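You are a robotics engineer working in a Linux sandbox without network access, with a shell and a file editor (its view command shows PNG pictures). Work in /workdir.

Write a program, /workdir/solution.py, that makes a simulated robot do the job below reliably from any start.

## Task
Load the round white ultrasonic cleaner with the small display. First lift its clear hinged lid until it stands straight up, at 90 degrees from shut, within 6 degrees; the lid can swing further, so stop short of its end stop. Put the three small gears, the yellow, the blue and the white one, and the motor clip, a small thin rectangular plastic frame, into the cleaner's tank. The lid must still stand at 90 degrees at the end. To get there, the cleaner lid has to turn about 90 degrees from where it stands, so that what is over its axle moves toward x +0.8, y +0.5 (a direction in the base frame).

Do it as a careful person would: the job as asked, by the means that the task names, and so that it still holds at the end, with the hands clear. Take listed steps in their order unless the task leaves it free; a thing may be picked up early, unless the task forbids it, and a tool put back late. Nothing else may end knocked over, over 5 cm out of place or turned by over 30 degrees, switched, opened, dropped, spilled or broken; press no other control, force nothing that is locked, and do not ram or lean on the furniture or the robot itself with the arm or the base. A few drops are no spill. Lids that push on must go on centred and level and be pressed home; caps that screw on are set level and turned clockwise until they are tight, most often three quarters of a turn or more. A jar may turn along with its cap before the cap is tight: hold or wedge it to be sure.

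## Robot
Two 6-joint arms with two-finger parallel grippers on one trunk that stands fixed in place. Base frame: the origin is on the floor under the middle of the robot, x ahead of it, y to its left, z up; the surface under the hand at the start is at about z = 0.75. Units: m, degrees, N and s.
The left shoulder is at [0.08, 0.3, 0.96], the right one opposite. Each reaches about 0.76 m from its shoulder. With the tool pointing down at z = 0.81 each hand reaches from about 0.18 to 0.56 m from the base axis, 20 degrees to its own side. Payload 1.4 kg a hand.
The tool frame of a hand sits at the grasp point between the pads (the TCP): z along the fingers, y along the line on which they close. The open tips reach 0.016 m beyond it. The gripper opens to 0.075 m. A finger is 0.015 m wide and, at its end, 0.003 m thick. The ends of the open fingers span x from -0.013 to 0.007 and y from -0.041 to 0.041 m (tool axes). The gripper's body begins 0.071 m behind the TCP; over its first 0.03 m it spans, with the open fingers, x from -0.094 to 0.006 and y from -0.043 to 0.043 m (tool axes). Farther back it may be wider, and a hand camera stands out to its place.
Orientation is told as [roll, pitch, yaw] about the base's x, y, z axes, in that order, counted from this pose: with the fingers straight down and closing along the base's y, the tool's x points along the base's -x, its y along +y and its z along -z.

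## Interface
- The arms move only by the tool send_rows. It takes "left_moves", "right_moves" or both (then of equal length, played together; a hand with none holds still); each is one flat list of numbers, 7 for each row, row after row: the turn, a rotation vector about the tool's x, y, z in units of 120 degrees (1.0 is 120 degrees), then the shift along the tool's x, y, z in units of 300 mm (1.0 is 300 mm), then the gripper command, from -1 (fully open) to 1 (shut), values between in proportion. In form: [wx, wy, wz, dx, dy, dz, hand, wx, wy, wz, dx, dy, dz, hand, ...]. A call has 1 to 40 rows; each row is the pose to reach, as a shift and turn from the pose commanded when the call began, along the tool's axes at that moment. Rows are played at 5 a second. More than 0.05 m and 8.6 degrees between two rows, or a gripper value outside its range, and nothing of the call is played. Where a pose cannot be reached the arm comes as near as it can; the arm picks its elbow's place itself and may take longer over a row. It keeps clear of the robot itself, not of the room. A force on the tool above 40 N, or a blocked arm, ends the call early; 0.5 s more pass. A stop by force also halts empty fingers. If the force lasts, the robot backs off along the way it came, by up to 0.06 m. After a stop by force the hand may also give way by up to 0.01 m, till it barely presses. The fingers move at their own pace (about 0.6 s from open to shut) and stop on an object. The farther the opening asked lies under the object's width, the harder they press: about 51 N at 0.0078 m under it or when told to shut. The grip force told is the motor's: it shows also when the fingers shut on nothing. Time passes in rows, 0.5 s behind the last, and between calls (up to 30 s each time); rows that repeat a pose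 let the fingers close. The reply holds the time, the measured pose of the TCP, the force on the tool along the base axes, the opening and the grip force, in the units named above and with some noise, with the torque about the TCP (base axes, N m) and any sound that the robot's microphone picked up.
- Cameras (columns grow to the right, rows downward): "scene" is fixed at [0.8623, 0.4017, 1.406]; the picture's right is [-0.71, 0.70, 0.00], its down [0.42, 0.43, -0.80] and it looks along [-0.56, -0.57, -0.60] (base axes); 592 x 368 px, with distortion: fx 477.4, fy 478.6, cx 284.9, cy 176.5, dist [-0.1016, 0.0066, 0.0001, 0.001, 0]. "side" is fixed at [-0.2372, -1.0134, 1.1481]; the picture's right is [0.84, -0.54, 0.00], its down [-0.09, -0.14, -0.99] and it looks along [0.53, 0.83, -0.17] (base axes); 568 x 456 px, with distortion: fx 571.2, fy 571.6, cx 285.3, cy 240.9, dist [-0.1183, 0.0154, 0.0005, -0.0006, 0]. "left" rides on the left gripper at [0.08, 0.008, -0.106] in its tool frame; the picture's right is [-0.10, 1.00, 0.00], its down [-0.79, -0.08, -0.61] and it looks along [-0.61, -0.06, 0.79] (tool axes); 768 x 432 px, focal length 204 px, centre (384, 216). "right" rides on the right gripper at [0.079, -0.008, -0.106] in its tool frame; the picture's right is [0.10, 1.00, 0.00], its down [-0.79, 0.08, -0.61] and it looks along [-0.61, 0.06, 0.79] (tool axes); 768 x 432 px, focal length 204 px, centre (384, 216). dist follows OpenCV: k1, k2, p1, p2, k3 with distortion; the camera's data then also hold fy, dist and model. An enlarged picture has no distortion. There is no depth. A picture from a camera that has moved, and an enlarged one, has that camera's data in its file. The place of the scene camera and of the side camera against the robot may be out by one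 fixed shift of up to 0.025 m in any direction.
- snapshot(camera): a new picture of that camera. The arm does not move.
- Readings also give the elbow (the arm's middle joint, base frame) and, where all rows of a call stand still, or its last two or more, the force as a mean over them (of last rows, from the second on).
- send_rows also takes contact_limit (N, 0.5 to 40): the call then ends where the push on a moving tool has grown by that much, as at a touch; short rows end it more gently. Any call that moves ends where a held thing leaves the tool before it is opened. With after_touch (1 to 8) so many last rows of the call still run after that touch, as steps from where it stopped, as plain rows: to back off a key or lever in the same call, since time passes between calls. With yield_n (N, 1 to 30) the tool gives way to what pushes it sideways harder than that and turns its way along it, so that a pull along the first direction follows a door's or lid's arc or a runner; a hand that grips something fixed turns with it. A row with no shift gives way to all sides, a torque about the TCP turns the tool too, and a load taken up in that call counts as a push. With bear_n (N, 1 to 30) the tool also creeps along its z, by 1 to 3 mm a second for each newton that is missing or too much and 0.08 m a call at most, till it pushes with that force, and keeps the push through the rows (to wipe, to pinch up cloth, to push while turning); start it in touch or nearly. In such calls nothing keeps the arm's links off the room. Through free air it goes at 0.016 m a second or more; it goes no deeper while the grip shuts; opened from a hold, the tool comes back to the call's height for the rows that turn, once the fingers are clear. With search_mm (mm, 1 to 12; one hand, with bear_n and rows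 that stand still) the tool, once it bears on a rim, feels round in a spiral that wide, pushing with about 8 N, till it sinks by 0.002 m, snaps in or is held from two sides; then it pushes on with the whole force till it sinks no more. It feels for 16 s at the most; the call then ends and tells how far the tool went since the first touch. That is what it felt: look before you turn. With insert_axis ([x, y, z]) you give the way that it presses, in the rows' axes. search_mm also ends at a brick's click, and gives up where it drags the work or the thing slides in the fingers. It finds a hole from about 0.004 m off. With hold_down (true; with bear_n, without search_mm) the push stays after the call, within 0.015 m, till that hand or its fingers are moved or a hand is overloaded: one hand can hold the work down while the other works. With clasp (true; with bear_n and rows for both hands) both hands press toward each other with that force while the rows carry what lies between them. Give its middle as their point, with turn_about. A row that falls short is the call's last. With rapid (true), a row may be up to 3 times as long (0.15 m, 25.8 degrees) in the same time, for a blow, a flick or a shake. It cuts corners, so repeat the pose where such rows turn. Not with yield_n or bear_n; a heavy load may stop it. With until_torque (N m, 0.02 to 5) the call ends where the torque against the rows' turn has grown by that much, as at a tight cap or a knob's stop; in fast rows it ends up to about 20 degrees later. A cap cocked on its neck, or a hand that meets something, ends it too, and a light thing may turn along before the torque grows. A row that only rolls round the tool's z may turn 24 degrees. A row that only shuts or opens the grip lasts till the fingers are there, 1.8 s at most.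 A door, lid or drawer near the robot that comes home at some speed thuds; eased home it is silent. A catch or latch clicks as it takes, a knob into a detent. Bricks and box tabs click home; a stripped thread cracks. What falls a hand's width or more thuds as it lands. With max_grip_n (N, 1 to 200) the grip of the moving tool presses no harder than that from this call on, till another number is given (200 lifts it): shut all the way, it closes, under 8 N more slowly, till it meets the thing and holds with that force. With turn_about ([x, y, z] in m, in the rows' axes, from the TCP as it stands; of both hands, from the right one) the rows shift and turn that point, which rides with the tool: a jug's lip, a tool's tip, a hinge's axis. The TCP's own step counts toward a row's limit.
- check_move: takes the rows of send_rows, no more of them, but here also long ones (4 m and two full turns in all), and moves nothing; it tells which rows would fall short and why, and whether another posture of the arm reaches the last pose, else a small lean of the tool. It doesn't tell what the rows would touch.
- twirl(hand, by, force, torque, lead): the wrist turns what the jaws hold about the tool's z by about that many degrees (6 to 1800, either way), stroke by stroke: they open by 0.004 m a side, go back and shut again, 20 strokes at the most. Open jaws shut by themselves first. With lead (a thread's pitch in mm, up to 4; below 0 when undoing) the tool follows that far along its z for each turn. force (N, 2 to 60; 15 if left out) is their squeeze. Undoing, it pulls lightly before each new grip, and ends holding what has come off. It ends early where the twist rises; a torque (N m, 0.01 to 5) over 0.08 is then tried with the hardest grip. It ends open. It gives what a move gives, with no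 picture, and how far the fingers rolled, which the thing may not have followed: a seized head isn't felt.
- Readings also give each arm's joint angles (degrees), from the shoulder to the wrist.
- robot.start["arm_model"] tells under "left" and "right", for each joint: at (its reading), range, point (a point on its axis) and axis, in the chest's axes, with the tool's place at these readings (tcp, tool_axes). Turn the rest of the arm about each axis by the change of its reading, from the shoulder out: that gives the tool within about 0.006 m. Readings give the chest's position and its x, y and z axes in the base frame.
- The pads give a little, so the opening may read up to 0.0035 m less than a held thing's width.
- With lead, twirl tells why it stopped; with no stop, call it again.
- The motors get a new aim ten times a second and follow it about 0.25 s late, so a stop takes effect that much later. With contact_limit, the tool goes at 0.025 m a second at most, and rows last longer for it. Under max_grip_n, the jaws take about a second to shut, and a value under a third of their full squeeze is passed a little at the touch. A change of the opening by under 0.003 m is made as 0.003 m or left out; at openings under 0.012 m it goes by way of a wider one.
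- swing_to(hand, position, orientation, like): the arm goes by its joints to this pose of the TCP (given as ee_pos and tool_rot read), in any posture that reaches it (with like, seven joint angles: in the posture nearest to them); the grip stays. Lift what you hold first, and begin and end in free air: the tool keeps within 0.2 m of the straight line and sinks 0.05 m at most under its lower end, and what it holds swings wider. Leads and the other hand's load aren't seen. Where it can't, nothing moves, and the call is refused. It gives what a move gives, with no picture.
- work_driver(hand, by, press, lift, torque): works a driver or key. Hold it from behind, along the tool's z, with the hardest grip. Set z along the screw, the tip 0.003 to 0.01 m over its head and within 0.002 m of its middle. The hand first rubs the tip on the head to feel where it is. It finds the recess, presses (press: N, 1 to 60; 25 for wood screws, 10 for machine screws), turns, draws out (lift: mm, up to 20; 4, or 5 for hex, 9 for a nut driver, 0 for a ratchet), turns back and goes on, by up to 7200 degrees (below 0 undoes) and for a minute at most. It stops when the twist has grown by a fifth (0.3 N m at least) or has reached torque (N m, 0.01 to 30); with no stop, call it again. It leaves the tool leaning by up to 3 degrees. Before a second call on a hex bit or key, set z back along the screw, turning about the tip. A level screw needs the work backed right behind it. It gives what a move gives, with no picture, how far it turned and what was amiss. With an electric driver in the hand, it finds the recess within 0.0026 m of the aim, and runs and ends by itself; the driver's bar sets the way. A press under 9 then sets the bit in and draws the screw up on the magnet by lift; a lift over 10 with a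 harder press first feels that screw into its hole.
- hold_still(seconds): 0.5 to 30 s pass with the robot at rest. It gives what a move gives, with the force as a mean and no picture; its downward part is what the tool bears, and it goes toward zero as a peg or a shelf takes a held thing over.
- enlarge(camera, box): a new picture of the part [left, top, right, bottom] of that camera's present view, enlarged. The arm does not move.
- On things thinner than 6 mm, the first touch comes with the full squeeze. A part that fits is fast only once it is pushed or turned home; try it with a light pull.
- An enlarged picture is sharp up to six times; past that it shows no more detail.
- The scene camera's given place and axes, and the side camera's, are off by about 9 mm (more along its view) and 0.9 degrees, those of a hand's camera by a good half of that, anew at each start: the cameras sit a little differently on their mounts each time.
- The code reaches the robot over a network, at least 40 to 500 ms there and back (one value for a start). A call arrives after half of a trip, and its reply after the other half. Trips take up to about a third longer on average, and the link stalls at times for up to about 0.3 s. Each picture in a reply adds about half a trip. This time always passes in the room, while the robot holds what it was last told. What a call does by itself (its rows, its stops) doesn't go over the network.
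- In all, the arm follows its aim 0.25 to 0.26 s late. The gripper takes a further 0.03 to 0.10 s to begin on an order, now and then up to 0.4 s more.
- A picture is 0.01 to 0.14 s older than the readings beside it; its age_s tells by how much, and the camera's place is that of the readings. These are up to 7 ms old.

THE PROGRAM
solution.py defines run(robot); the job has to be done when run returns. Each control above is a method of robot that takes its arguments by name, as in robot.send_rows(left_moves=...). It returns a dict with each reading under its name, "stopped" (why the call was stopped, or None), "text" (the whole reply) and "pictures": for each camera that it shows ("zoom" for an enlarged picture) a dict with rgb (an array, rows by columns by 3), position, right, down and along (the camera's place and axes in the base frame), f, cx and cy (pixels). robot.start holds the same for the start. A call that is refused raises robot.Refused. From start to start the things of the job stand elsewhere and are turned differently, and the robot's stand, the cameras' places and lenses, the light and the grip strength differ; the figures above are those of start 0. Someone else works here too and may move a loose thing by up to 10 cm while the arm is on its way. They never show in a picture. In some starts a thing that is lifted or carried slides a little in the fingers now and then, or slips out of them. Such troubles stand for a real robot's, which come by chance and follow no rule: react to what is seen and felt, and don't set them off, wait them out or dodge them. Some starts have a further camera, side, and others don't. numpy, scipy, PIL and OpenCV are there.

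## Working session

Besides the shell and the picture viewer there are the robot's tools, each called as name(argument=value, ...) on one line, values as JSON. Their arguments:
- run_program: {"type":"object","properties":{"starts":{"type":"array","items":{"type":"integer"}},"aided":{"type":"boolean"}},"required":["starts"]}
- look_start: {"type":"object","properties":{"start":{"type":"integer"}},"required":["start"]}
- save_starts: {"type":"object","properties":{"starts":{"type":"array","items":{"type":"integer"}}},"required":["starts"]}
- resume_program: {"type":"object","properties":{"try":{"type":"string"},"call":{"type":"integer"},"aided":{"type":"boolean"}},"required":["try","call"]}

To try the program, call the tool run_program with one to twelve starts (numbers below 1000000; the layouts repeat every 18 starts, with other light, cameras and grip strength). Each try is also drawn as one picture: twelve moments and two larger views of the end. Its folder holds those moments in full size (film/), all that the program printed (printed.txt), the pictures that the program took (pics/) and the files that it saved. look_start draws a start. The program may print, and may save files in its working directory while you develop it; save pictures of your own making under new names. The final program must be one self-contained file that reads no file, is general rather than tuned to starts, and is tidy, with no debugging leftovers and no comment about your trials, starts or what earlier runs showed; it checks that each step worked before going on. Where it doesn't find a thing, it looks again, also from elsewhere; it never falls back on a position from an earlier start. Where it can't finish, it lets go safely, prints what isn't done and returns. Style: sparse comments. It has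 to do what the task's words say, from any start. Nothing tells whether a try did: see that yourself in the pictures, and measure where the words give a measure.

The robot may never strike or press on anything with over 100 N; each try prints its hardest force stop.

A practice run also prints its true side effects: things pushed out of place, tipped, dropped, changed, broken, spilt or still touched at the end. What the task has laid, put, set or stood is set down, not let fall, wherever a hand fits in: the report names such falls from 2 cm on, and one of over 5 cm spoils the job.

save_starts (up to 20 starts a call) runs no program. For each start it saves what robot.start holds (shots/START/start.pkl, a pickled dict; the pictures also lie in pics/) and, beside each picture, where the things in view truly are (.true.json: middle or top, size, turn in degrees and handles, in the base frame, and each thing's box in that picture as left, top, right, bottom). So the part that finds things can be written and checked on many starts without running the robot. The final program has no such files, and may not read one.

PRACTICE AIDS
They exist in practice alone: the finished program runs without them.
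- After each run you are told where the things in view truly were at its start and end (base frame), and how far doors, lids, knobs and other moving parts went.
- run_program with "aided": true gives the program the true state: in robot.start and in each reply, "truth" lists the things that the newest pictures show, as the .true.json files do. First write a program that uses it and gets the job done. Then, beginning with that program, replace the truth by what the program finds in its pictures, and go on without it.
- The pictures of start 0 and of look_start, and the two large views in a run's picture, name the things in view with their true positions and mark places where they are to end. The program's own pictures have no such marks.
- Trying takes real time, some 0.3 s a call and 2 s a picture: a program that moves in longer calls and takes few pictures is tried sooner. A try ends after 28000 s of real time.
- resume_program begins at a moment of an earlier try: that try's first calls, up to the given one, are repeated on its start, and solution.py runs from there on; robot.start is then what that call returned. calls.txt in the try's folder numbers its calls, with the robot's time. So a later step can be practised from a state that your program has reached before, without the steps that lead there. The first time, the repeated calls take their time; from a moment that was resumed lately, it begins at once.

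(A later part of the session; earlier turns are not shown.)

run_program(starts=[205,206,158,176,160,161,162,163])

```text
start 205: the program ran to its end; ended at 425 s after 153 calls; force stops 0; side effects: none; picture: runs/025_start205/film.png
truly, at the start (base frame, m): cleaner lid middle [0.488, 0.081, 0.842], turned to -0.0 degrees (shut 0.0, open 105.0); spur gear middle [0.511, -0.167, 0.753], turned -25.0 degrees; ultrasonic cleaner middle [0.475, 0.069, 0.794], turned -49.0 degrees; spur gear middle [0.577, -0.098, 0.753], turned 75.0 degrees; spur gear middle [0.68, -0.189, 0.753], turned -82.0 degrees; motor clip middle [0.3, -0.2, 0.753], turned 129.0 degrees; sponge middle [0.407, -0.244, 0.762]; running chassis front left wheel middle [0.515, -0.256, 0.79], turned to 0.0 degrees (shut 0.0, open 360.0); car power switch middle [0.538, -0.279, 0.8], slid to 0.0 (shut 0.0, open 0.008); running chassis rear left wheel middle [0.555, -0.342, 0.79], turned to 0.0 degrees (shut 0.0, open 360.0); running chassis middle [0.562, -0.286, 0.791], turned 25.0 degrees; running chassis drive gear middle [0.573, -0.306, 0.791], turned to 0.0 degrees (shut 0.0, open 360.0); pit stand middle [0.562, -0.286, 0.765], turned 25.0 degrees; running chassis front right wheel middle [0.569, -0.231, 0.79], turned to 0.0 degrees (shut 0.0, open 360.0); running chassis rear right wheel middle [0.609, -0.316, 0.79], turned to 0.0 degrees (shut 0.0, open 360.0); ultrasonic cleaner cord middle [0.57, 0.155, 0.775]
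truly, at the end (base frame, m): cleaner lid middle [0.54, 0.127, 0.91], turned to 89.7 degrees (shut 0.0, open 105.0); spur gear middle [0.5, 0.096, 0.787], turned 79.0 degrees; ultrasonic cleaner middle [0.475, 0.069, 0.794], turned -49.0 degrees; spur gear middle [0.481, 0.102, 0.787], turned 172.0 degrees; spur gear middle [0.509, 0.074, 0.787], turned -128.0 degrees; motor clip middle [0.509, 0.091, 0.789], turned 46.0 degrees; sponge middle [0.407, -0.244, 0.762]; running chassis front left wheel middle [0.515, -0.256, 0.79], turned to 0.0 degrees (shut 0.0, open 360.0); car power switch middle [0.538, -0.279, 0.8], slid to 0.0 (shut 0.0, open 0.008); running chassis rear left wheel middle [0.555, -0.342, 0.79], turned to 0.0 degrees (shut 0.0, open 360.0); running chassis middle [0.562, -0.286, 0.791], turned 25.0 degrees; running chassis drive gear middle [0.573, -0.306, 0.791], turned to 0.0 degrees (shut 0.0, open 360.0); pit stand middle [0.562, -0.286, 0.765], turned 25.0 degrees; running chassis front right wheel middle [0.569, -0.231, 0.79], turned to 0.0 degrees (shut 0.0, open 360.0); running chassis rear right wheel middle [0.609, -0.316, 0.79], turned to 0.0 degrees (shut 0.0, open 360.0); ultrasonic cleaner cord middle [0.57, 0.155, 0.775]
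truly, parts that move: cleaner lid turns from 0 (shut) to 105 (open) degrees: -0 at the start, -0 to 89.7 on the way, 89.7 at the end; running chassis front left wheel turns from 0 (shut) to 360 (open) degrees: 0 at the start, 0 to 0 on the way, 0 at the end; car power switch slides from 0 (shut) to 8 (open) mm: 0 at the start, 0 to 0 on the way, 0 at the end; running chassis rear left wheel turns from 0 (shut) to 360 (open) degrees: 0 at the start, 0 to 0 on the way, 0 at the end; running chassis drive gear turns from 0 (shut) to 360 (open) degrees: 0 at the start, 0 to 0 on the way, 0 at the end; running chassis front right wheel turns from 0 (shut) to 360 (open) degrees: 0 at the start, 0 to 0 on the way, 0 at the end; running chassis rear right wheel turns from 0 (shut) to 360 (open) degrees: 0 at the start, 0 to 0 on the way, 0 at the end; running chassis pinion gear turns from 0 (shut) to 360 (open) degrees: 0 at the start, 0 to 0 on the way, 0 at the end
clock 425 cpu 150 pics 53 mb 479 ['KIN right 89.0', 'LID 88.5 true None', ' row 2 (right hand): held thing left too', 'LID 89.0 true None', ' row 4 (right hand): held thing left too', 'LID 89.0 true None']

start 206: the program ran to its end; ended at 348 s after 139 calls; force stops 0; side effects: spur gear was let fall 5 cm into its place; picture: runs/025_start206/film.png
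truly, at the start (base frame, m): cleaner lid middle [0.451, 0.02, 0.842], turned to -0.0 degrees (shut 0.0, open 105.0); spur gear middle [0.424, -0.185, 0.753], turned 42.0 degrees; ultrasonic cleaner middle [0.443, 0.004, 0.794], turned -30.0 degrees; spur gear middle [0.471, -0.24, 0.753], turned -34.0 degrees; spur gear middle [0.566, -0.301, 0.753], turned 165.0 degrees; motor clip middle [0.389, -0.231, 0.753], turned -91.0 degrees; running chassis front left wheel middle [0.445, -0.327, 0.79], turned to 0.0 degrees (shut 0.0, open 360.0); car power switch middle [0.467, -0.35, 0.8], slid to 0.0 (shut 0.0, open 0.008); sponge middle [0.336, -0.315, 0.762]; running chassis front right wheel middle [0.499, -0.302, 0.79], turned to 0.0 degrees (shut 0.0, open 360.0); running chassis middle [0.491, -0.357, 0.791], turned 25.0 degrees; running chassis drive gear middle [0.502, -0.377, 0.791], turned to 0.0 degrees (shut 0.0, open 360.0); pit stand middle [0.491, -0.357, 0.765], turned 25.0 degrees; running chassis rear left wheel middle [0.484, -0.412, 0.79], turned to 0.0 degrees (shut 0.0, open 360.0); running chassis rear right wheel middle [0.538, -0.387, 0.79], turned to 0.0 degrees (shut 0.0, open 360.0); ultrasonic cleaner plug middle [0.548, 0.124, 0.793], turned -45.0 degrees
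truly, at the end (base frame, m): cleaner lid middle [0.486, 0.081, 0.91], turned to 90.5 degrees (shut 0.0, open 105.0); spur gear middle [0.459, 0.041, 0.787], turned 10.0 degrees; ultrasonic cleaner middle [0.443, 0.004, 0.794], turned -30.0 degrees; spur gear middle [0.481, 0.01, 0.787], turned -66.0 degrees; spur gear middle [0.47, 0.024, 0.787], turned 148.0 degrees; motor clip middle [0.464, 0.044, 0.789], turned -117.0 degrees; running chassis front left wheel middle [0.445, -0.327, 0.79], turned to 0.0 degrees (shut 0.0, open 360.0); car power switch middle [0.467, -0.35, 0.8], slid to 0.0 (shut 0.0, open 0.008); sponge middle [0.336, -0.315, 0.762]; running chassis front right wheel middle [0.499, -0.302, 0.79], turned to 0.0 degrees (shut 0.0, open 360.0); running chassis middle [0.491, -0.357, 0.791], turned 25.0 degrees; running chassis drive gear middle [0.502, -0.377, 0.791], turned to 0.0 degrees (shut 0.0, open 360.0); running chassis pinion gear middle [0.495, -0.39, 0.79], turned to 0.0 degrees (shut 0.0, open 360.0); pit stand middle [0.491, -0.357, 0.765], turned 25.0 degrees; running chassis rear left wheel middle [0.484, -0.412, 0.79], turned to 0.0 degrees (shut 0.0, open 360.0); running chassis rear right wheel middle [0.538, -0.387, 0.79], turned to 0.0 degrees (shut 0.0, open 360.0)
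truly, parts that move: cleaner lid turns from 0 (shut) to 105 (open) degrees: -0 at the start, -0 to 90.5 on the way, 90.5 at the end; running chassis front left wheel turns from 0 (shut) to 360 (open) degrees: 0 at the start, 0 to 0 on the way, 0 at the end; car power switch slides from 0 (shut) to 8 (open) mm: 0 at the start, 0 to 0 on the way, 0 at the end; running chassis front right wheel turns from 0 (shut) to 360 (open) degrees: 0 at the start, 0 to 0 on the way, 0 at the end; running chassis drive gear turns from 0 (shut) to 360 (open) degrees: 0 at the start, 0 to 0 on the way, 0 at the end; running chassis rear left wheel turns from 0 (shut) to 360 (open) degrees: 0 at the start, 0 to 0 on the way, 0 at the end; running chassis rear right wheel turns from 0 (shut) to 360 (open) degrees: 0 at the start, 0 to 0 on the way, 0 at the end; cleaner start button slides from 0 (shut) to 2 (open) mm: -0 at the start, -0 to -0 on the way, -0 at the end
Not done: setting the blue gear down (it slipped from the fingers into the tank)
clock 348 cpu 129 pics 50 mb 464 ['KIN right 89.9', 'LID 89.5 true None', ' row 10 (right hand): held thing left to', 'LID 89.5 true None', 'LID 89.5 true None']

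start 158: the program ran to its end; ended at 672 s after 185 calls; force stops 0; side effects: none; picture: runs/025_start158/film.png
truly, at the start (base frame, m): cleaner lid middle [0.512, -0.133, 0.842], turned to -0.0 degrees (shut 0.0, open 105.0); spur gear middle [0.462, -0.04, 0.753], turned 124.0 degrees; ultrasonic cleaner middle [0.53, -0.133, 0.794], turned 87.0 degrees; spur gear middle [0.594, 0.1, 0.753], turned -141.0 degrees; spur gear middle [0.523, 0.002, 0.753], turned -49.0 degrees; motor clip middle [0.662, -0.028, 0.753], turned 10.0 degrees; size one-point-seven hex bit middle [0.42, 0.345, 0.767], turned -157.0 degrees; size two hex bit middle [0.43, 0.349, 0.767], turned -157.0 degrees; size two-point-four hex bit middle [0.439, 0.353, 0.767], turned -157.0 degrees; size six star bit middle [0.408, 0.373, 0.767], turned -157.0 degrees; size two-point-eight hex bit middle [0.449, 0.357, 0.767], turned -157.0 degrees; size eight star bit middle [0.418, 0.377, 0.767], turned -157.0 degrees; size ten star bit middle [0.427, 0.381, 0.767], turned -157.0 degrees; size fifteen star bit middle [0.437, 0.385, 0.767], turned -157.0 degrees; size two flat bit middle [0.396, 0.401, 0.767], turned -157.0 degrees; size two-point-four flat bit middle [0.406, 0.405, 0.767], turned -157.0 degrees
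truly, at the end (base frame, m): cleaner lid middle [0.44, -0.129, 0.91], turned to 91.9 degrees (shut 0.0, open 105.0); spur gear middle [0.508, -0.136, 0.787], turned 107.0 degrees; ultrasonic cleaner middle [0.53, -0.133, 0.794], turned 87.0 degrees; spur gear middle [0.524, -0.119, 0.787], turned -91.0 degrees; spur gear middle [0.503, -0.116, 0.787], turned 17.0 degrees; motor clip middle [0.731, -0.018, 0.753], turned 160.0 degrees; size one-point-seven hex bit middle [0.42, 0.345, 0.767], turned -157.0 degrees; size two hex bit middle [0.43, 0.349, 0.767], turned -157.0 degrees; size two-point-four hex bit middle [0.439, 0.353, 0.767], turned -157.0 degrees; size six star bit middle [0.408, 0.373, 0.767], turned -157.0 degrees; size two-point-eight hex bit middle [0.449, 0.357, 0.767], turned -157.0 degrees; size eight star bit middle [0.418, 0.377, 0.767], turned -157.0 degrees; size ten star bit middle [0.427, 0.381, 0.767], turned -157.0 degrees; size fifteen star bit middle [0.437, 0.385, 0.767], turned -157.0 degrees; size two flat bit middle [0.396, 0.401, 0.767], turned -157.0 degrees; size two-point-four flat bit middle [0.406, 0.405, 0.767], turned -157.0 degrees
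truly, parts that move: cleaner lid turns from 0 (shut) to 105 (open) degrees: -0 at the start, -0 to 91.9 on the way, 91.9 at the end; cleaner start button slides from 0 (shut) to 2 (open) mm: -0 at the start, -0 to -0 on the way, -0 at the end; running chassis front right wheel turns from 0 (shut) to 360 (open) degrees: 0 at the start, 0 to 0 on the way, 0 at the end; running chassis left steering knuckle turns from -20 (shut) to 20 (open) degrees: -0 at the start, -0 to -0 on the way, -0 at the end; running chassis front left wheel turns from 0 (shut) to 360 (open) degrees: 0 at the start, 0 to 0 on the way, 0 at the end; car power switch slides from 0 (shut) to 8 (open) mm: 0 at the start, 0 to 0 on the way, 0 at the end; scale tare button slides from 0 (shut) to 2 (open) mm: -0 at the start, -0 to -0 on the way, -0 at the end
Not done: loading the motor clip (the motor clip is out of reach)
clock 672 cpu 389 pics 81 mb 582 ['KIN right 90.8', 'LID 91.5 true None', 'fingers missed blue gear pick<load<fetch', 'fingers missed motor clip pick<load<fetc', 'motor clip is out of reach choose_grasp<', 'motor clip is out of reach choose_grasp<', 'motor clip is out of reach choose_grasp<', 'motor clip is out of reach choose_grasp<', 'motor clip is out of reach choose_grasp<', 'motor clip is out of reach choose_grasp<', 'motor clip is out of reach choose_grasp<', 'motor clip is out of reach choose_grasp<']

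start 176: the program ran to its end; ended at 891 s after 270 calls; force stops 0; side effects: none; picture: runs/025_start176/film.png
truly, at the start (base frame, m): cleaner lid middle [0.512, -0.133, 0.842], turned to -0.0 degrees (shut 0.0, open 105.0); spur gear middle [0.462, -0.04, 0.753], turned 124.0 degrees; ultrasonic cleaner middle [0.53, -0.133, 0.794], turned 87.0 degrees; spur gear middle [0.594, 0.1, 0.753], turned -141.0 degrees; spur gear middle [0.523, 0.002, 0.753], turned -49.0 degrees; motor clip middle [0.662, -0.028, 0.753], turned 10.0 degrees; size one-point-seven hex bit middle [0.42, 0.345, 0.767], turned -157.0 degrees; size two hex bit middle [0.43, 0.349, 0.767], turned -157.0 degrees; size two-point-four hex bit middle [0.439, 0.353, 0.767], turned -157.0 degrees; size six star bit middle [0.408, 0.373, 0.767], turned -157.0 degrees; size two-point-eight hex bit middle [0.449, 0.357, 0.767], turned -157.0 degrees; size eight star bit middle [0.418, 0.377, 0.767], turned -157.0 degrees; size ten star bit middle [0.427, 0.381, 0.767], turned -157.0 degrees; size fifteen star bit middle [0.437, 0.385, 0.767], turned -157.0 degrees; size two flat bit middle [0.396, 0.401, 0.767], turned -157.0 degrees; size two-point-four flat bit middle [0.406, 0.405, 0.767], turned -157.0 degrees
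truly, at the end (base frame, m): cleaner lid middle [0.439, -0.13, 0.91], turned to 92.0 degrees (shut 0.0, open 105.0); spur gear middle [0.509, -0.133, 0.787], turned 99.0 degrees; ultrasonic cleaner middle [0.529, -0.134, 0.794], turned 88.0 degrees; spur gear middle [0.503, -0.114, 0.787], turned -100.0 degrees; spur gear middle [0.518, -0.15, 0.787], turned 10.0 degrees; motor clip middle [0.533, -0.134, 0.79], turned -115.0 degrees; size one-point-seven hex bit middle [0.42, 0.345, 0.767], turned -157.0 degrees; size two hex bit middle [0.43, 0.349, 0.767], turned -157.0 degrees; size two-point-four hex bit middle [0.439, 0.353, 0.767], turned -157.0 degrees; size six star bit middle [0.408, 0.373, 0.767], turned -157.0 degrees; size two-point-eight hex bit middle [0.449, 0.357, 0.767], turned -157.0 degrees; size eight star bit middle [0.418, 0.377, 0.767], turned -157.0 degrees; size ten star bit middle [0.427, 0.381, 0.767], turned -157.0 degrees; size fifteen star bit middle [0.437, 0.385, 0.767], turned -157.0 degrees; size two flat bit middle [0.396, 0.401, 0.767], turned -157.0 degrees; bit case lid middle [0.341, 0.371, 0.758], turned to 178.0 degrees (shut 0.0, open 178.0)
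truly, parts that move: cleaner lid turns from 0 (shut) to 105 (open) degrees: -0 at the start, -0 to 92 on the way, 92 at the end; cleaner start button slides from 0 (shut) to 2 (open) mm: -0 at the start, -0 to -0 on the way, -0 at the end; running chassis front right wheel turns from 0 (shut) to 360 (open) degrees: 0 at the start, 0 to 0 on the way, 0 at the end; running chassis right steering knuckle turns from -20 (shut) to 20 (open) degrees: 0 at the start, 0 to 0 on the way, 0 at the end; running chassis front left wheel turns from 0 (shut) to 360 (open) degrees: 0 at the start, 0 to 0 on the way, 0 at the end; running chassis left steering knuckle turns from -20 (shut) to 20 (open) degrees: -0 at the start, -0 to -0 on the way, -0 at the end; car power switch slides from 0 (shut) to 8 (open) mm: 0 at the start, 0 to 0 on the way, 0 at the end; scale tare button slides from 0 (shut) to 2 (open) mm: -0 at the start, -0 to -0 on the way, -0 at the end
clock 890 cpu 316 pics 90 mb 616 ['KIN right 89.9', 'LID 89.0 true None', ' row 7 (right hand): held thing left too', 'arm did not follow send<follow<follow', ' row 6 (right hand): held thing left too', 'LID 91.5 true None', ' row 13 (right hand): held thing left to', 'LID 91.5 true None', 'LID 91.5 true None']

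start 160: the program ran to its end; ended at 318 s after 127 calls; force stops 0; side effects: none; picture: runs/025_start160/film.png
truly, at the start (base frame, m): cleaner lid middle [0.476, 0.029, 0.842], turned to -0.0 degrees (shut 0.0, open 105.0); spur gear middle [0.544, -0.214, 0.753], turned -16.0 degrees; ultrasonic cleaner middle [0.468, 0.013, 0.794], turned -27.0 degrees; spur gear middle [0.529, -0.102, 0.753], turned -51.0 degrees; spur gear middle [0.711, -0.193, 0.753], turned -71.0 degrees; motor clip middle [0.349, -0.237, 0.753], turned 14.0 degrees; sponge middle [0.407, -0.315, 0.762]; running chassis front left wheel middle [0.515, -0.327, 0.79], turned to 0.0 degrees (shut 0.0, open 360.0); running chassis middle [0.562, -0.357, 0.791], turned 25.0 degrees; running chassis front right wheel middle [0.569, -0.302, 0.79], turned to 0.0 degrees (shut 0.0, open 360.0); running chassis drive gear middle [0.573, -0.377, 0.791], turned to 0.0 degrees (shut 0.0, open 360.0); pit stand middle [0.562, -0.357, 0.765], turned 25.0 degrees; running chassis rear left wheel middle [0.555, -0.412, 0.79], turned to 0.0 degrees (shut 0.0, open 360.0); running chassis rear right wheel middle [0.609, -0.387, 0.79], turned to 0.0 degrees (shut 0.0, open 360.0); cleaner start button middle [0.459, -0.057, 0.786], slid to -0.0 (shut 0.0, open 0.002); ultrasonic cleaner cord middle [0.551, 0.103, 0.779]
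truly, at the end (base frame, m): cleaner lid middle [0.508, 0.091, 0.91], turned to 89.9 degrees (shut 0.0, open 105.0); spur gear middle [0.478, 0.051, 0.787], turned -47.0 degrees; ultrasonic cleaner middle [0.468, 0.013, 0.794], turned -27.0 degrees; spur gear middle [0.488, 0.037, 0.787], turned -108.0 degrees; spur gear middle [0.508, 0.041, 0.787], turned -89.0 degrees; motor clip middle [0.49, 0.043, 0.789], turned 72.0 degrees; sponge middle [0.407, -0.315, 0.762]; running chassis front left wheel middle [0.515, -0.327, 0.79], turned to 0.0 degrees (shut 0.0, open 360.0); running chassis front right wheel middle [0.569, -0.302, 0.79], turned to 0.0 degrees (shut 0.0, open 360.0); running chassis middle [0.562, -0.357, 0.791], turned 25.0 degrees; pit stand middle [0.562, -0.357, 0.765], turned 25.0 degrees; running chassis drive gear middle [0.573, -0.377, 0.791], turned to 0.0 degrees (shut 0.0, open 360.0); running chassis rear left wheel middle [0.555, -0.412, 0.79], turned to 0.0 degrees (shut 0.0, open 360.0); running chassis rear right wheel middle [0.609, -0.387, 0.79], turned to 0.0 degrees (shut 0.0, open 360.0); cleaner start button middle [0.459, -0.057, 0.786], slid to -0.0 (shut 0.0, open 0.002); ultrasonic cleaner cord middle [0.551, 0.103, 0.779]
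truly, parts that move: cleaner lid turns from 0 (shut) to 105 (open) degrees: -0 at the start, -0 to 90.1 on the way, 89.9 at the end; running chassis front left wheel turns from 0 (shut) to 360 (open) degrees: 0 at the start, 0 to 0 on the way, 0 at the end; running chassis front right wheel turns from 0 (shut) to 360 (open) degrees: 0 at the start, 0 to 0 on the way, 0 at the end; running chassis drive gear turns from 0 (shut) to 360 (open) degrees: 0 at the start, 0 to 0 on the way, 0 at the end; running chassis rear left wheel turns from 0 (shut) to 360 (open) degrees: 0 at the start, 0 to 0 on the way, 0 at the end; running chassis rear right wheel turns from 0 (shut) to 360 (open) degrees: 0 at the start, 0 to 0 on the way, 0 at the end; cleaner start button slides from 0 (shut) to 2 (open) mm: -0 at the start, -0 to -0 on the way, -0 at the end; car power switch slides from 0 (shut) to 8 (open) mm: 0 at the start, 0 to 0 on the way, 0 at the end
clock 318 cpu 113 pics 44 mb 442 ['KIN right 89.8', 'LID 89.0 true None', 'LID 89.0 true None']

start 161: the program ran to its end; ended at 339 s after 128 calls; force stops 0; side effects: none; picture: runs/025_start161/film.png
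truly, at the start (base frame, m): cleaner lid middle [0.456, -0.019, 0.842], turned to -0.0 degrees (shut 0.0, open 105.0); spur gear middle [0.652, -0.246, 0.753], turned -48.0 degrees; ultrasonic cleaner middle [0.444, -0.032, 0.794], turned -42.0 degrees; spur gear middle [0.57, -0.099, 0.753], turned -86.0 degrees; spur gear middle [0.525, -0.179, 0.753], turned -80.0 degrees; motor clip middle [0.392, -0.207, 0.753], turned 45.0 degrees; sponge middle [0.407, -0.315, 0.762]; running chassis front left wheel middle [0.515, -0.327, 0.79], turned to 0.0 degrees (shut 0.0, open 360.0); car power switch middle [0.538, -0.35, 0.8], slid to 0.0 (shut 0.0, open 0.008); running chassis middle [0.562, -0.357, 0.791], turned 25.0 degrees; running chassis front right wheel middle [0.569, -0.302, 0.79], turned to 0.0 degrees (shut 0.0, open 360.0); running chassis pinion gear middle [0.565, -0.39, 0.79], turned to 0.0 degrees (shut 0.0, open 360.0); running chassis drive gear middle [0.573, -0.377, 0.791], turned to 0.0 degrees (shut 0.0, open 360.0); pit stand middle [0.562, -0.357, 0.765], turned 25.0 degrees; running chassis rear left wheel middle [0.555, -0.412, 0.79], turned to 0.0 degrees (shut 0.0, open 360.0); cleaner start button middle [0.417, -0.097, 0.786], slid to -0.0 (shut 0.0, open 0.002)
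truly, at the end (base frame, m): cleaner lid middle [0.504, 0.033, 0.91], turned to 90.5 degrees (shut 0.0, open 105.0); spur gear middle [0.486, -0.011, 0.787], turned -72.0 degrees; ultrasonic cleaner middle [0.444, -0.032, 0.794], turned -42.0 degrees; spur gear middle [0.464, -0.007, 0.787], turned 5.0 degrees; spur gear middle [0.474, 0.007, 0.787], turned -125.0 degrees; motor clip middle [0.483, -0.01, 0.788], turned 58.0 degrees; sponge middle [0.407, -0.315, 0.762]; running chassis front left wheel middle [0.515, -0.327, 0.79], turned to 0.0 degrees (shut 0.0, open 360.0); car power switch middle [0.538, -0.35, 0.8], slid to 0.0 (shut 0.0, open 0.008); running chassis middle [0.562, -0.357, 0.791], turned 25.0 degrees; running chassis front right wheel middle [0.569, -0.302, 0.79], turned to 0.0 degrees (shut 0.0, open 360.0); running chassis pinion gear middle [0.565, -0.39, 0.79], turned to 0.0 degrees (shut 0.0, open 360.0); running chassis drive gear middle [0.573, -0.377, 0.791], turned to 0.0 degrees (shut 0.0, open 360.0); pit stand middle [0.562, -0.357, 0.765], turned 25.0 degrees; running chassis rear left wheel middle [0.555, -0.412, 0.79], turned to 0.0 degrees (shut 0.0, open 360.0); cleaner start button middle [0.417, -0.097, 0.786], slid to -0.0 (shut 0.0, open 0.002)
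truly, parts that move: cleaner lid turns from 0 (shut) to 105 (open) degrees: -0 at the start, -0 to 90.5 on the way, 90.5 at the end; running chassis front left wheel turns from 0 (shut) to 360 (open) degrees: 0 at the start, 0 to 0 on the way, 0 at the end; car power switch slides from 0 (shut) to 8 (open) mm: 0 at the start, 0 to 0 on the way, 0 at the end; running chassis front right wheel turns from 0 (shut) to 360 (open) degrees: 0 at the start, 0 to 0 on the way, 0 at the end; running chassis pinion gear turns from 0 (shut) to 360 (open) degrees: 0 at the start, 0 to 0 on the way, 0 at the end; running chassis drive gear turns from 0 (shut) to 360 (open) degrees: 0 at the start, 0 to 0 on the way, 0 at the end; running chassis rear left wheel turns from 0 (shut) to 360 (open) degrees: 0 at the start, 0 to 0 on the way, 0 at the end; cleaner start button slides from 0 (shut) to 2 (open) mm: -0 at the start, -0 to -0 on the way, -0 at the end
clock 338 cpu 112 pics 45 mb 451 ['KIN right 90.0', 'LID 90.0 true None', 'LID 90.0 true None']

start 162: the program ran to its end; ended at 438 s after 157 calls; force stops 0; side effects: none; picture: runs/025_start162/film.png
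truly, at the start (base frame, m): cleaner lid middle [0.499, 0.027, 0.845], turned to -0.0 degrees (shut 0.0, open 105.0); spur gear middle [0.462, -0.197, 0.753], turned -39.0 degrees; ultrasonic cleaner middle [0.486, 0.019, 0.796], turned -57.0 degrees; spur gear middle [0.513, -0.211, 0.753], turned 167.0 degrees; spur gear middle [0.603, -0.221, 0.753], turned 25.0 degrees; motor clip middle [0.301, -0.156, 0.753], turned -137.0 degrees; sponge middle [0.407, -0.315, 0.762]; running chassis front left wheel middle [0.515, -0.327, 0.79], turned to 0.0 degrees (shut 0.0, open 360.0); car power switch middle [0.538, -0.35, 0.8], slid to 0.0 (shut 0.0, open 0.008); running chassis middle [0.562, -0.357, 0.791], turned 25.0 degrees; running chassis front right wheel middle [0.569, -0.302, 0.79], turned to 0.0 degrees (shut 0.0, open 360.0); running chassis pinion gear middle [0.565, -0.39, 0.79], turned to 0.0 degrees (shut 0.0, open 360.0); running chassis drive gear middle [0.573, -0.377, 0.791], turned to 0.0 degrees (shut 0.0, open 360.0); pit stand middle [0.562, -0.357, 0.765], turned 25.0 degrees; running chassis rear left wheel middle [0.555, -0.412, 0.79], turned to 0.0 degrees (shut 0.0, open 360.0); running chassis rear right wheel middle [0.609, -0.387, 0.79], turned to 0.0 degrees (shut 0.0, open 360.0)
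truly, at the end (base frame, m): cleaner lid middle [0.555, 0.064, 0.916], turned to 90.7 degrees (shut 0.0, open 105.0); spur gear middle [0.514, 0.043, 0.791], turned 57.0 degrees; ultrasonic cleaner middle [0.486, 0.019, 0.796], turned -57.0 degrees; spur gear middle [0.517, 0.022, 0.791], turned -30.0 degrees; spur gear middle [0.497, 0.051, 0.79], turned 109.0 degrees; motor clip middle [0.519, 0.046, 0.793], turned -137.0 degrees; sponge middle [0.407, -0.315, 0.762]; running chassis front left wheel middle [0.515, -0.327, 0.79], turned to 0.0 degrees (shut 0.0, open 360.0); car power switch middle [0.538, -0.35, 0.8], slid to 0.0 (shut 0.0, open 0.008); running chassis middle [0.562, -0.357, 0.791], turned 25.0 degrees; running chassis front right wheel middle [0.569, -0.302, 0.79], turned to 0.0 degrees (shut 0.0, open 360.0); running chassis pinion gear middle [0.565, -0.39, 0.79], turned to 0.0 degrees (shut 0.0, open 360.0); pit stand middle [0.562, -0.357, 0.765], turned 25.0 degrees; running chassis drive gear middle [0.573, -0.377, 0.791], turned to 0.0 degrees (shut 0.0, open 360.0); running chassis rear left wheel middle [0.555, -0.412, 0.79], turned to 0.0 degrees (shut 0.0, open 360.0); running chassis rear right wheel middle [0.609, -0.387, 0.79], turned to 0.0 degrees (shut 0.0, open 360.0)
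truly, parts that move: cleaner lid turns from 0 (shut) to 105 (open) degrees: -0 at the start, -0 to 90.7 on the way, 90.7 at the end; running chassis front left wheel turns from 0 (shut) to 360 (open) degrees: 0 at the start, 0 to 0 on the way, 0 at the end; car power switch slides from 0 (shut) to 8 (open) mm: 0 at the start, 0 to 0 on the way, 0 at the end; running chassis front right wheel turns from 0 (shut) to 360 (open) degrees: 0 at the start, 0 to 0 on the way, 0 at the end; running chassis pinion gear turns from 0 (shut) to 360 (open) degrees: 0 at the start, 0 to 0 on the way, 0 at the end; running chassis drive gear turns from 0 (shut) to 360 (open) degrees: 0 at the start, 0 to 0 on the way, 0 at the end; running chassis rear left wheel turns from 0 (shut) to 360 (open) degrees: 0 at the start, 0 to 0 on the way, 0 at the end; running chassis rear right wheel turns from 0 (shut) to 360 (open) degrees: 0 at the start, 0 to 0 on the way, 0 at the end
clock 438 cpu 148 pics 52 mb 475 ['KIN right 90.2', 'LID 90.0 true None', ' row 6 (right hand): held thing left too', 'no place to look from view<find<load', 'LID 90.0 true None']

start 163: the program ran to its end; ended at 466 s after 155 calls; force stops 0; side effects: none; picture: runs/025_start163/film.png
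truly, at the start (base frame, m): cleaner lid middle [0.448, 0.08, 0.842], turned to -0.0 degrees (shut 0.0, open 105.0); spur gear middle [0.602, -0.134, 0.753], turned -150.0 degrees; ultrasonic cleaner middle [0.439, 0.066, 0.794], turned -35.0 degrees; spur gear middle [0.409, -0.153, 0.753], turned -167.0 degrees; spur gear middle [0.532, -0.216, 0.753], turned -43.0 degrees; motor clip middle [0.447, -0.242, 0.753], turned 117.0 degrees; sponge middle [0.371, -0.279, 0.762]; running chassis front left wheel middle [0.48, -0.292, 0.79], turned to 0.0 degrees (shut 0.0, open 360.0); car power switch middle [0.502, -0.314, 0.8], slid to 0.0 (shut 0.0, open 0.008); running chassis middle [0.527, -0.321, 0.791], turned 25.0 degrees; running chassis front right wheel middle [0.534, -0.267, 0.79], turned to 0.0 degrees (shut 0.0, open 360.0); running chassis rear left wheel middle [0.52, -0.377, 0.79], turned to 0.0 degrees (shut 0.0, open 360.0); running chassis drive gear middle [0.537, -0.342, 0.791], turned to 0.0 degrees (shut 0.0, open 360.0); pit stand middle [0.527, -0.322, 0.765], turned 25.0 degrees; running chassis rear right wheel middle [0.574, -0.352, 0.79], turned to 0.0 degrees (shut 0.0, open 360.0); ultrasonic cleaner cord middle [0.528, 0.133, 0.779]
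truly, at the end (base frame, m): cleaner lid middle [0.488, 0.138, 0.91], turned to 89.9 degrees (shut 0.0, open 105.0); spur gear middle [0.459, 0.095, 0.788], turned -125.0 degrees; ultrasonic cleaner middle [0.438, 0.066, 0.794], turned -35.0 degrees; spur gear middle [0.478, 0.094, 0.788], turned 148.0 degrees; spur gear middle [0.449, 0.109, 0.788], turned -61.0 degrees; motor clip middle [0.456, 0.102, 0.791], turned 129.0 degrees; sponge middle [0.371, -0.279, 0.762]; running chassis front left wheel middle [0.48, -0.292, 0.79], turned to 0.0 degrees (shut 0.0, open 360.0); car power switch middle [0.502, -0.314, 0.8], slid to 0.0 (shut 0.0, open 0.008); running chassis middle [0.527, -0.321, 0.791], turned 25.0 degrees; running chassis front right wheel middle [0.534, -0.267, 0.79], turned to 0.0 degrees (shut 0.0, open 360.0); running chassis rear left wheel middle [0.52, -0.377, 0.79], turned to 0.0 degrees (shut 0.0, open 360.0); running chassis drive gear middle [0.537, -0.342, 0.791], turned to 0.0 degrees (shut 0.0, open 360.0); pit stand middle [0.527, -0.322, 0.765], turned 25.0 degrees; running chassis rear right wheel middle [0.574, -0.352, 0.79], turned to 0.0 degrees (shut 0.0, open 360.0); ultrasonic cleaner cord middle [0.528, 0.133, 0.779]
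truly, parts that move: cleaner lid turns from 0 (shut) to 105 (open) degrees: -0 at the start, -0 to 90 on the way, 89.9 at the end; running chassis front left wheel turns from 0 (shut) to 360 (open) degrees: 0 at the start, 0 to 0 on the way, 0 at the end; car power switch slides from 0 (shut) to 8 (open) mm: 0 at the start, 0 to 0 on the way, 0 at the end; running chassis front right wheel turns from 0 (shut) to 360 (open) degrees: 0 at the start, 0 to 0 on the way, 0 at the end; running chassis rear left wheel turns from 0 (shut) to 360 (open) degrees: 0 at the start, 0 to 0 on the way, 0 at the end; running chassis drive gear turns from 0 (shut) to 360 (open) degrees: 0 at the start, 0 to 0 on the way, 0 at the end; running chassis rear right wheel turns from 0 (shut) to 360 (open) degrees: 0 at the start, 0 to 0 on the way, 0 at the end; running chassis pinion gear turns from 0 (shut) to 360 (open) degrees: 0 at the start, 0 to 0 on the way, 0 at the end
clock 466 cpu 157 pics 55 mb 485 ['KIN right 89.6', 'LID 89.0 true None', 'motor clip has been moved pick<load<fetc', ' row 18 (right hand): held thing left to', 'LID 89.0 true None']
```

```bash
cd /workdir && cat tr.sh && wc -l runs/025_start158/trace.txt && grep -n -i "missed\|grasp\|PLAN\|reach" runs/025_start158/trace.txt | head -60
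```

```text
#!/bin/bash
# tr.sh RUN from to : compact trace
grep -v "drift\|via \|shift " runs/$1*/trace.txt | cut -c1-150 | awk '/locate.*z8[34][0-9]$/{split($0,a," "); s=$4+0; if(s>bs){bs=s;bl=$0}; n++; next} {if(n){print "  RIM best of " n ": " bl; n=0; bs=0}; print}' | sed -n "$2,$3p"
173 runs/025_start158/trace.txt
6: lidplan right 0.7 [  0. 180.  20.   0.  90. 180.  30.   0.]
21:  plan_grasp right gap 6 open 26 y100 t5 l0
29:  plan_placing right gap 12 open 22 y83 t14 l1
41:  plan_grasp right gap 4 open 32 y50 t50 l0
51:TROUBLE fingers missed blue gear pick<load<fetch
54:  plan_grasp right gap 9 open 32 y23 t30 l0
62:  plan_placing right gap 11 open 19 y78 t32 l-5
74:  plan_grasp right gap 9 open 33 y28 t20 l0
81:  plan_placing right gap 10 open 21 y96 t31 l5
94:  plan_grasp right gap 17 open 66 y-10 t50 l0
102:TROUBLE fingers missed motor clip pick<load<fetch
106:  plan_grasp right None
107:  plan_grasp left None
108:TROUBLE motor clip is out of reach choose_grasp<pick<load
110:  plan_grasp right None
111:  plan_grasp left None
112:TROUBLE motor clip is out of reach choose_grasp<pick<load
114:  plan_grasp right None
115:  plan_grasp left None
116:TROUBLE motor clip is out of reach choose_grasp<pick<load
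118:  plan_grasp right None
119:  plan_grasp left None
120:TROUBLE motor clip is out of reach choose_grasp<pick<load
122:  plan_grasp right None
123:  plan_grasp left None
124:TROUBLE motor clip is out of reach choose_grasp<pick<load
126:  plan_grasp right None
127:  plan_grasp left None
128:TROUBLE motor clip is out of reach choose_grasp<pick<load
130:  plan_grasp right None
131:  plan_grasp left None
132:TROUBLE motor clip is out of reach choose_grasp<pick<load
134:  plan_grasp right None
135:  plan_grasp left None
136:TROUBLE motor clip is out of reach choose_grasp<pick<load
139:  plan_grasp right None
140:  plan_grasp left None
141:TROUBLE motor clip is out of reach choose_grasp<pick<load
143:  plan_grasp right None
144:  plan_grasp left None
145:TROUBLE motor clip is out of reach choose_grasp<pick<load
147:  plan_grasp right None
148:  plan_grasp left None
149:TROUBLE motor clip is out of reach choose_grasp<pick<load
151:  plan_grasp right None
152:  plan_grasp left None
153:TROUBLE motor clip is out of reach choose_grasp<pick<load
155:  plan_grasp right None
156:  plan_grasp left None
157:TROUBLE motor clip is out of reach choose_grasp<pick<load
159:  plan_grasp right None
160:  plan_grasp left None
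161:TROUBLE motor clip is out of reach choose_grasp<pick<load
163:  plan_grasp right None
164:  plan_grasp left None
165:TROUBLE motor clip is out of reach choose_grasp<pick<load
```

View /workdir/runs/025_start158/film.png

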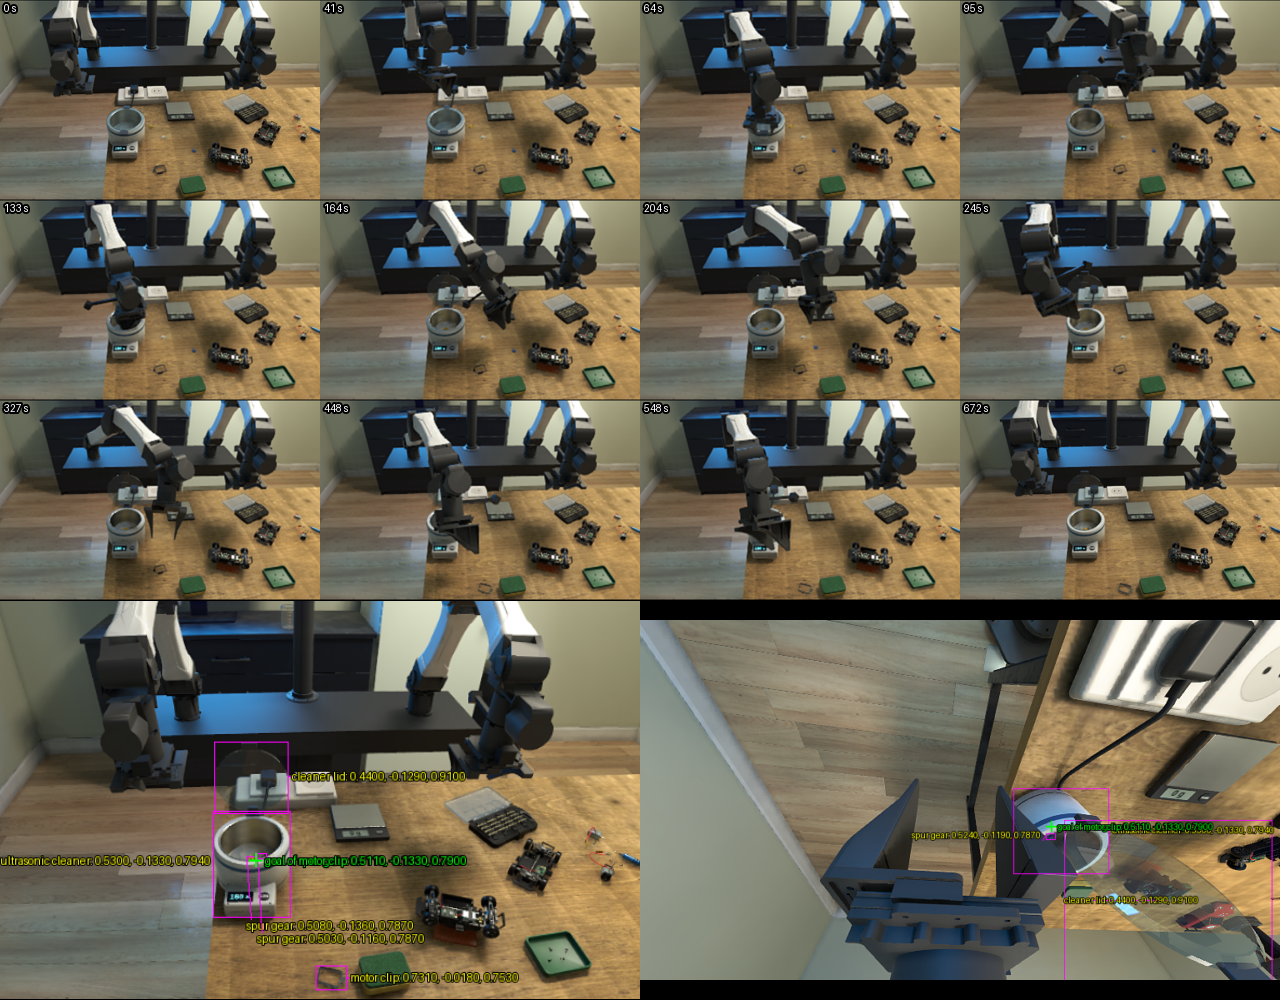

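```bash
cd /workdir && sed -n '36,53p;88,108p' runs/025_start158/trace.txt | cut -c1-220; echo; grep -n "plan_grasp\|TROUBLE" runs/025_start176/trace.txt | cut -c1-200; echo ; grep -n "plan_grasp\|TROUBLE" runs/023_start158/trace.txt | head -20| cut -c1-200
```

```text
   via 1
  locate#22 yellow gear 0.68 [ 491.6 -132. ] off [-3. -3.] links 7 el 86 z781
  tank#22 let go [-2.  -5.4 10.1] new [-2.9 -3.1]
   via 1
  locate#24 blue gear 0.73 [576.1 105.3] off [-1.2 -1.3] links 7 el 67 z750
  plan_grasp right gap 4 open 32 y50 t50 l0
   via 1
  locate#26 blue gear 0.76 [575.9 105.3] off [-0.2  0. ] links 7 el 32 z750
   drift [ 0.3 -0.5 -0.1] links 7
   go close_in<pick<load miss [-2.3 -0.8 -6.5] F [-6.9, -4.7, 2.6] w31.6 t170
   go close_in<pick<load miss [0.7 0.  4.9] F [5.8, 3.8, -2.5] w31.6 t172
   go close_in<pick<load miss [-2.3  0.2 -6.2] F [-6.9, -5.0, 2.3] w31.6 t174
   jaws 0.0 -> 0.3 0.1 N
   jaws 31.8 -> 32.3 0.0 N
   go withdraw<pick<load miss [ 0.2 -1.4  4.6] F [4.5, 3.6, -1.2] w32.3 t183
TROUBLE fingers missed blue gear pick<load<fetch
   via 1
  locate#29 blue gear 0.85 [555.7  43.6] off [ 1.5 -1.8] links 7 el 67 z750
   go withdraw<set_down<load miss [0.3 0.4 1.9] F [-0.3, 0.2, -2.4] w20.4 t294
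   via 1
  locate#41 white gear 0.49 [ 485.8 -112.3] off [-8.7 16.8] links 7 el 87 z781
  tank#41 let go [-6.9 16.7  9.2] new [-9.3 16.4]
   via 2
  locate#43 motor clip 1.66 [645.6 -20.1] off [-0.5  0.5] links 7 el 65 z750
  plan_grasp right gap 17 open 66 y-10 t50 l0
   via 1
  locate#45 motor clip 1.75 [646.6 -20.6] off [ 1.  -0.5] links 7 el 33 z750
   drift [0.2 1.1 0.4] links 7
   go close_in<pick<load miss [-1.1 -2.5 -6.7] F [-8.8, -5.0, 2.0] w65.3 t333
   jaws 0.0 -> 0.0 2.8 N
   jaws 65.6 -> 66.0 0.1 N
   go withdraw<pick<load miss [-0.2  1.   5.3] F [6.0, 4.0, -0.7] w66.0 t345
TROUBLE fingers missed motor clip pick<load<fetch
   via 1
   via 1
  locate#49 motor clip 1.85 [713.6 -14.2] off [-2.  0.] links 7 el 48 z750
  plan_grasp right None
  plan_grasp left None
TROUBLE motor clip is out of reach choose_grasp<pick<load

23:  plan_grasp right gap 5 open 26 y100 t5 l0
34:TROUBLE  row 7 (right hand): held thing left tool; commanded pose is now measu play<play<send
44:  plan_grasp right gap 9 open 34 y106 t5 l0
63:  plan_grasp right gap 8 open 32 y50 t45 l0
87:  plan_grasp right gap 10 open 33 y28 t20 l0
106:  plan_grasp right gap 8 open 66 y-10 t50 l-0
121:TROUBLE arm did not follow send<follow<follow
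126:TROUBLE  row 6 (right hand): held thing left tool; commanded pose is now measu play<play<send
137:  plan_grasp right gap -21 open 57 y55 t55 l0
138:  plan_grasp left gap 16 open 50 y-34 t50 l-0
141:  plan_grasp left gap 19 open 50 y-34 t50 l-0
151:  plan_grasp right gap 13 open 57 y-16 t25 l0
152:  plan_grasp left gap 10 open 56 y-43 t34 l-0
161:  plan_grasp right gap 8 open 61 y37 t20 l0
174:TROUBLE  row 13 (right hand): held thing left tool; commanded pose is now meas play<play<send
190:  plan_grasp right gap 9 open 58 y137 t-5 l0

21:  plan_grasp right gap 5 open 26 y100 t5 l0
41:  plan_grasp right gap 4 open 24 y50 t50 l0
49:TROUBLE fingers missed blue gear pick<load<fetch
51:  plan_grasp right gap 11 open 32 y38 t45 l0
71:  plan_grasp right gap 9 open 33 y28 t20 l-0
92:  plan_grasp right gap -9 open 66 y-11 t50 l0
93:  plan_grasp left gap 6 open 65 y-47 t50 l0
96:  plan_grasp left gap 6 open 65 y-47 t50 l0
106:TROUBLE fingers missed motor clip pick<load<fetch
110:  plan_grasp right gap -5 open 67 y5 t40 l0
111:  plan_grasp left None
113:  plan_grasp right gap -5 open 67 y5 t40 l0
114:  plan_grasp left None
116:  plan_grasp right gap -5 open 67 y5 t40 l0
117:  plan_grasp left None
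118:TROUBLE motor clip is out of reach choose_grasp<pick<load
120:  plan_grasp right gap -5 open 68 y5 t40 l0
121:  plan_grasp left None
123:  plan_grasp right gap -5 open 68 y5 t40 l0
124:  plan_grasp left None
```

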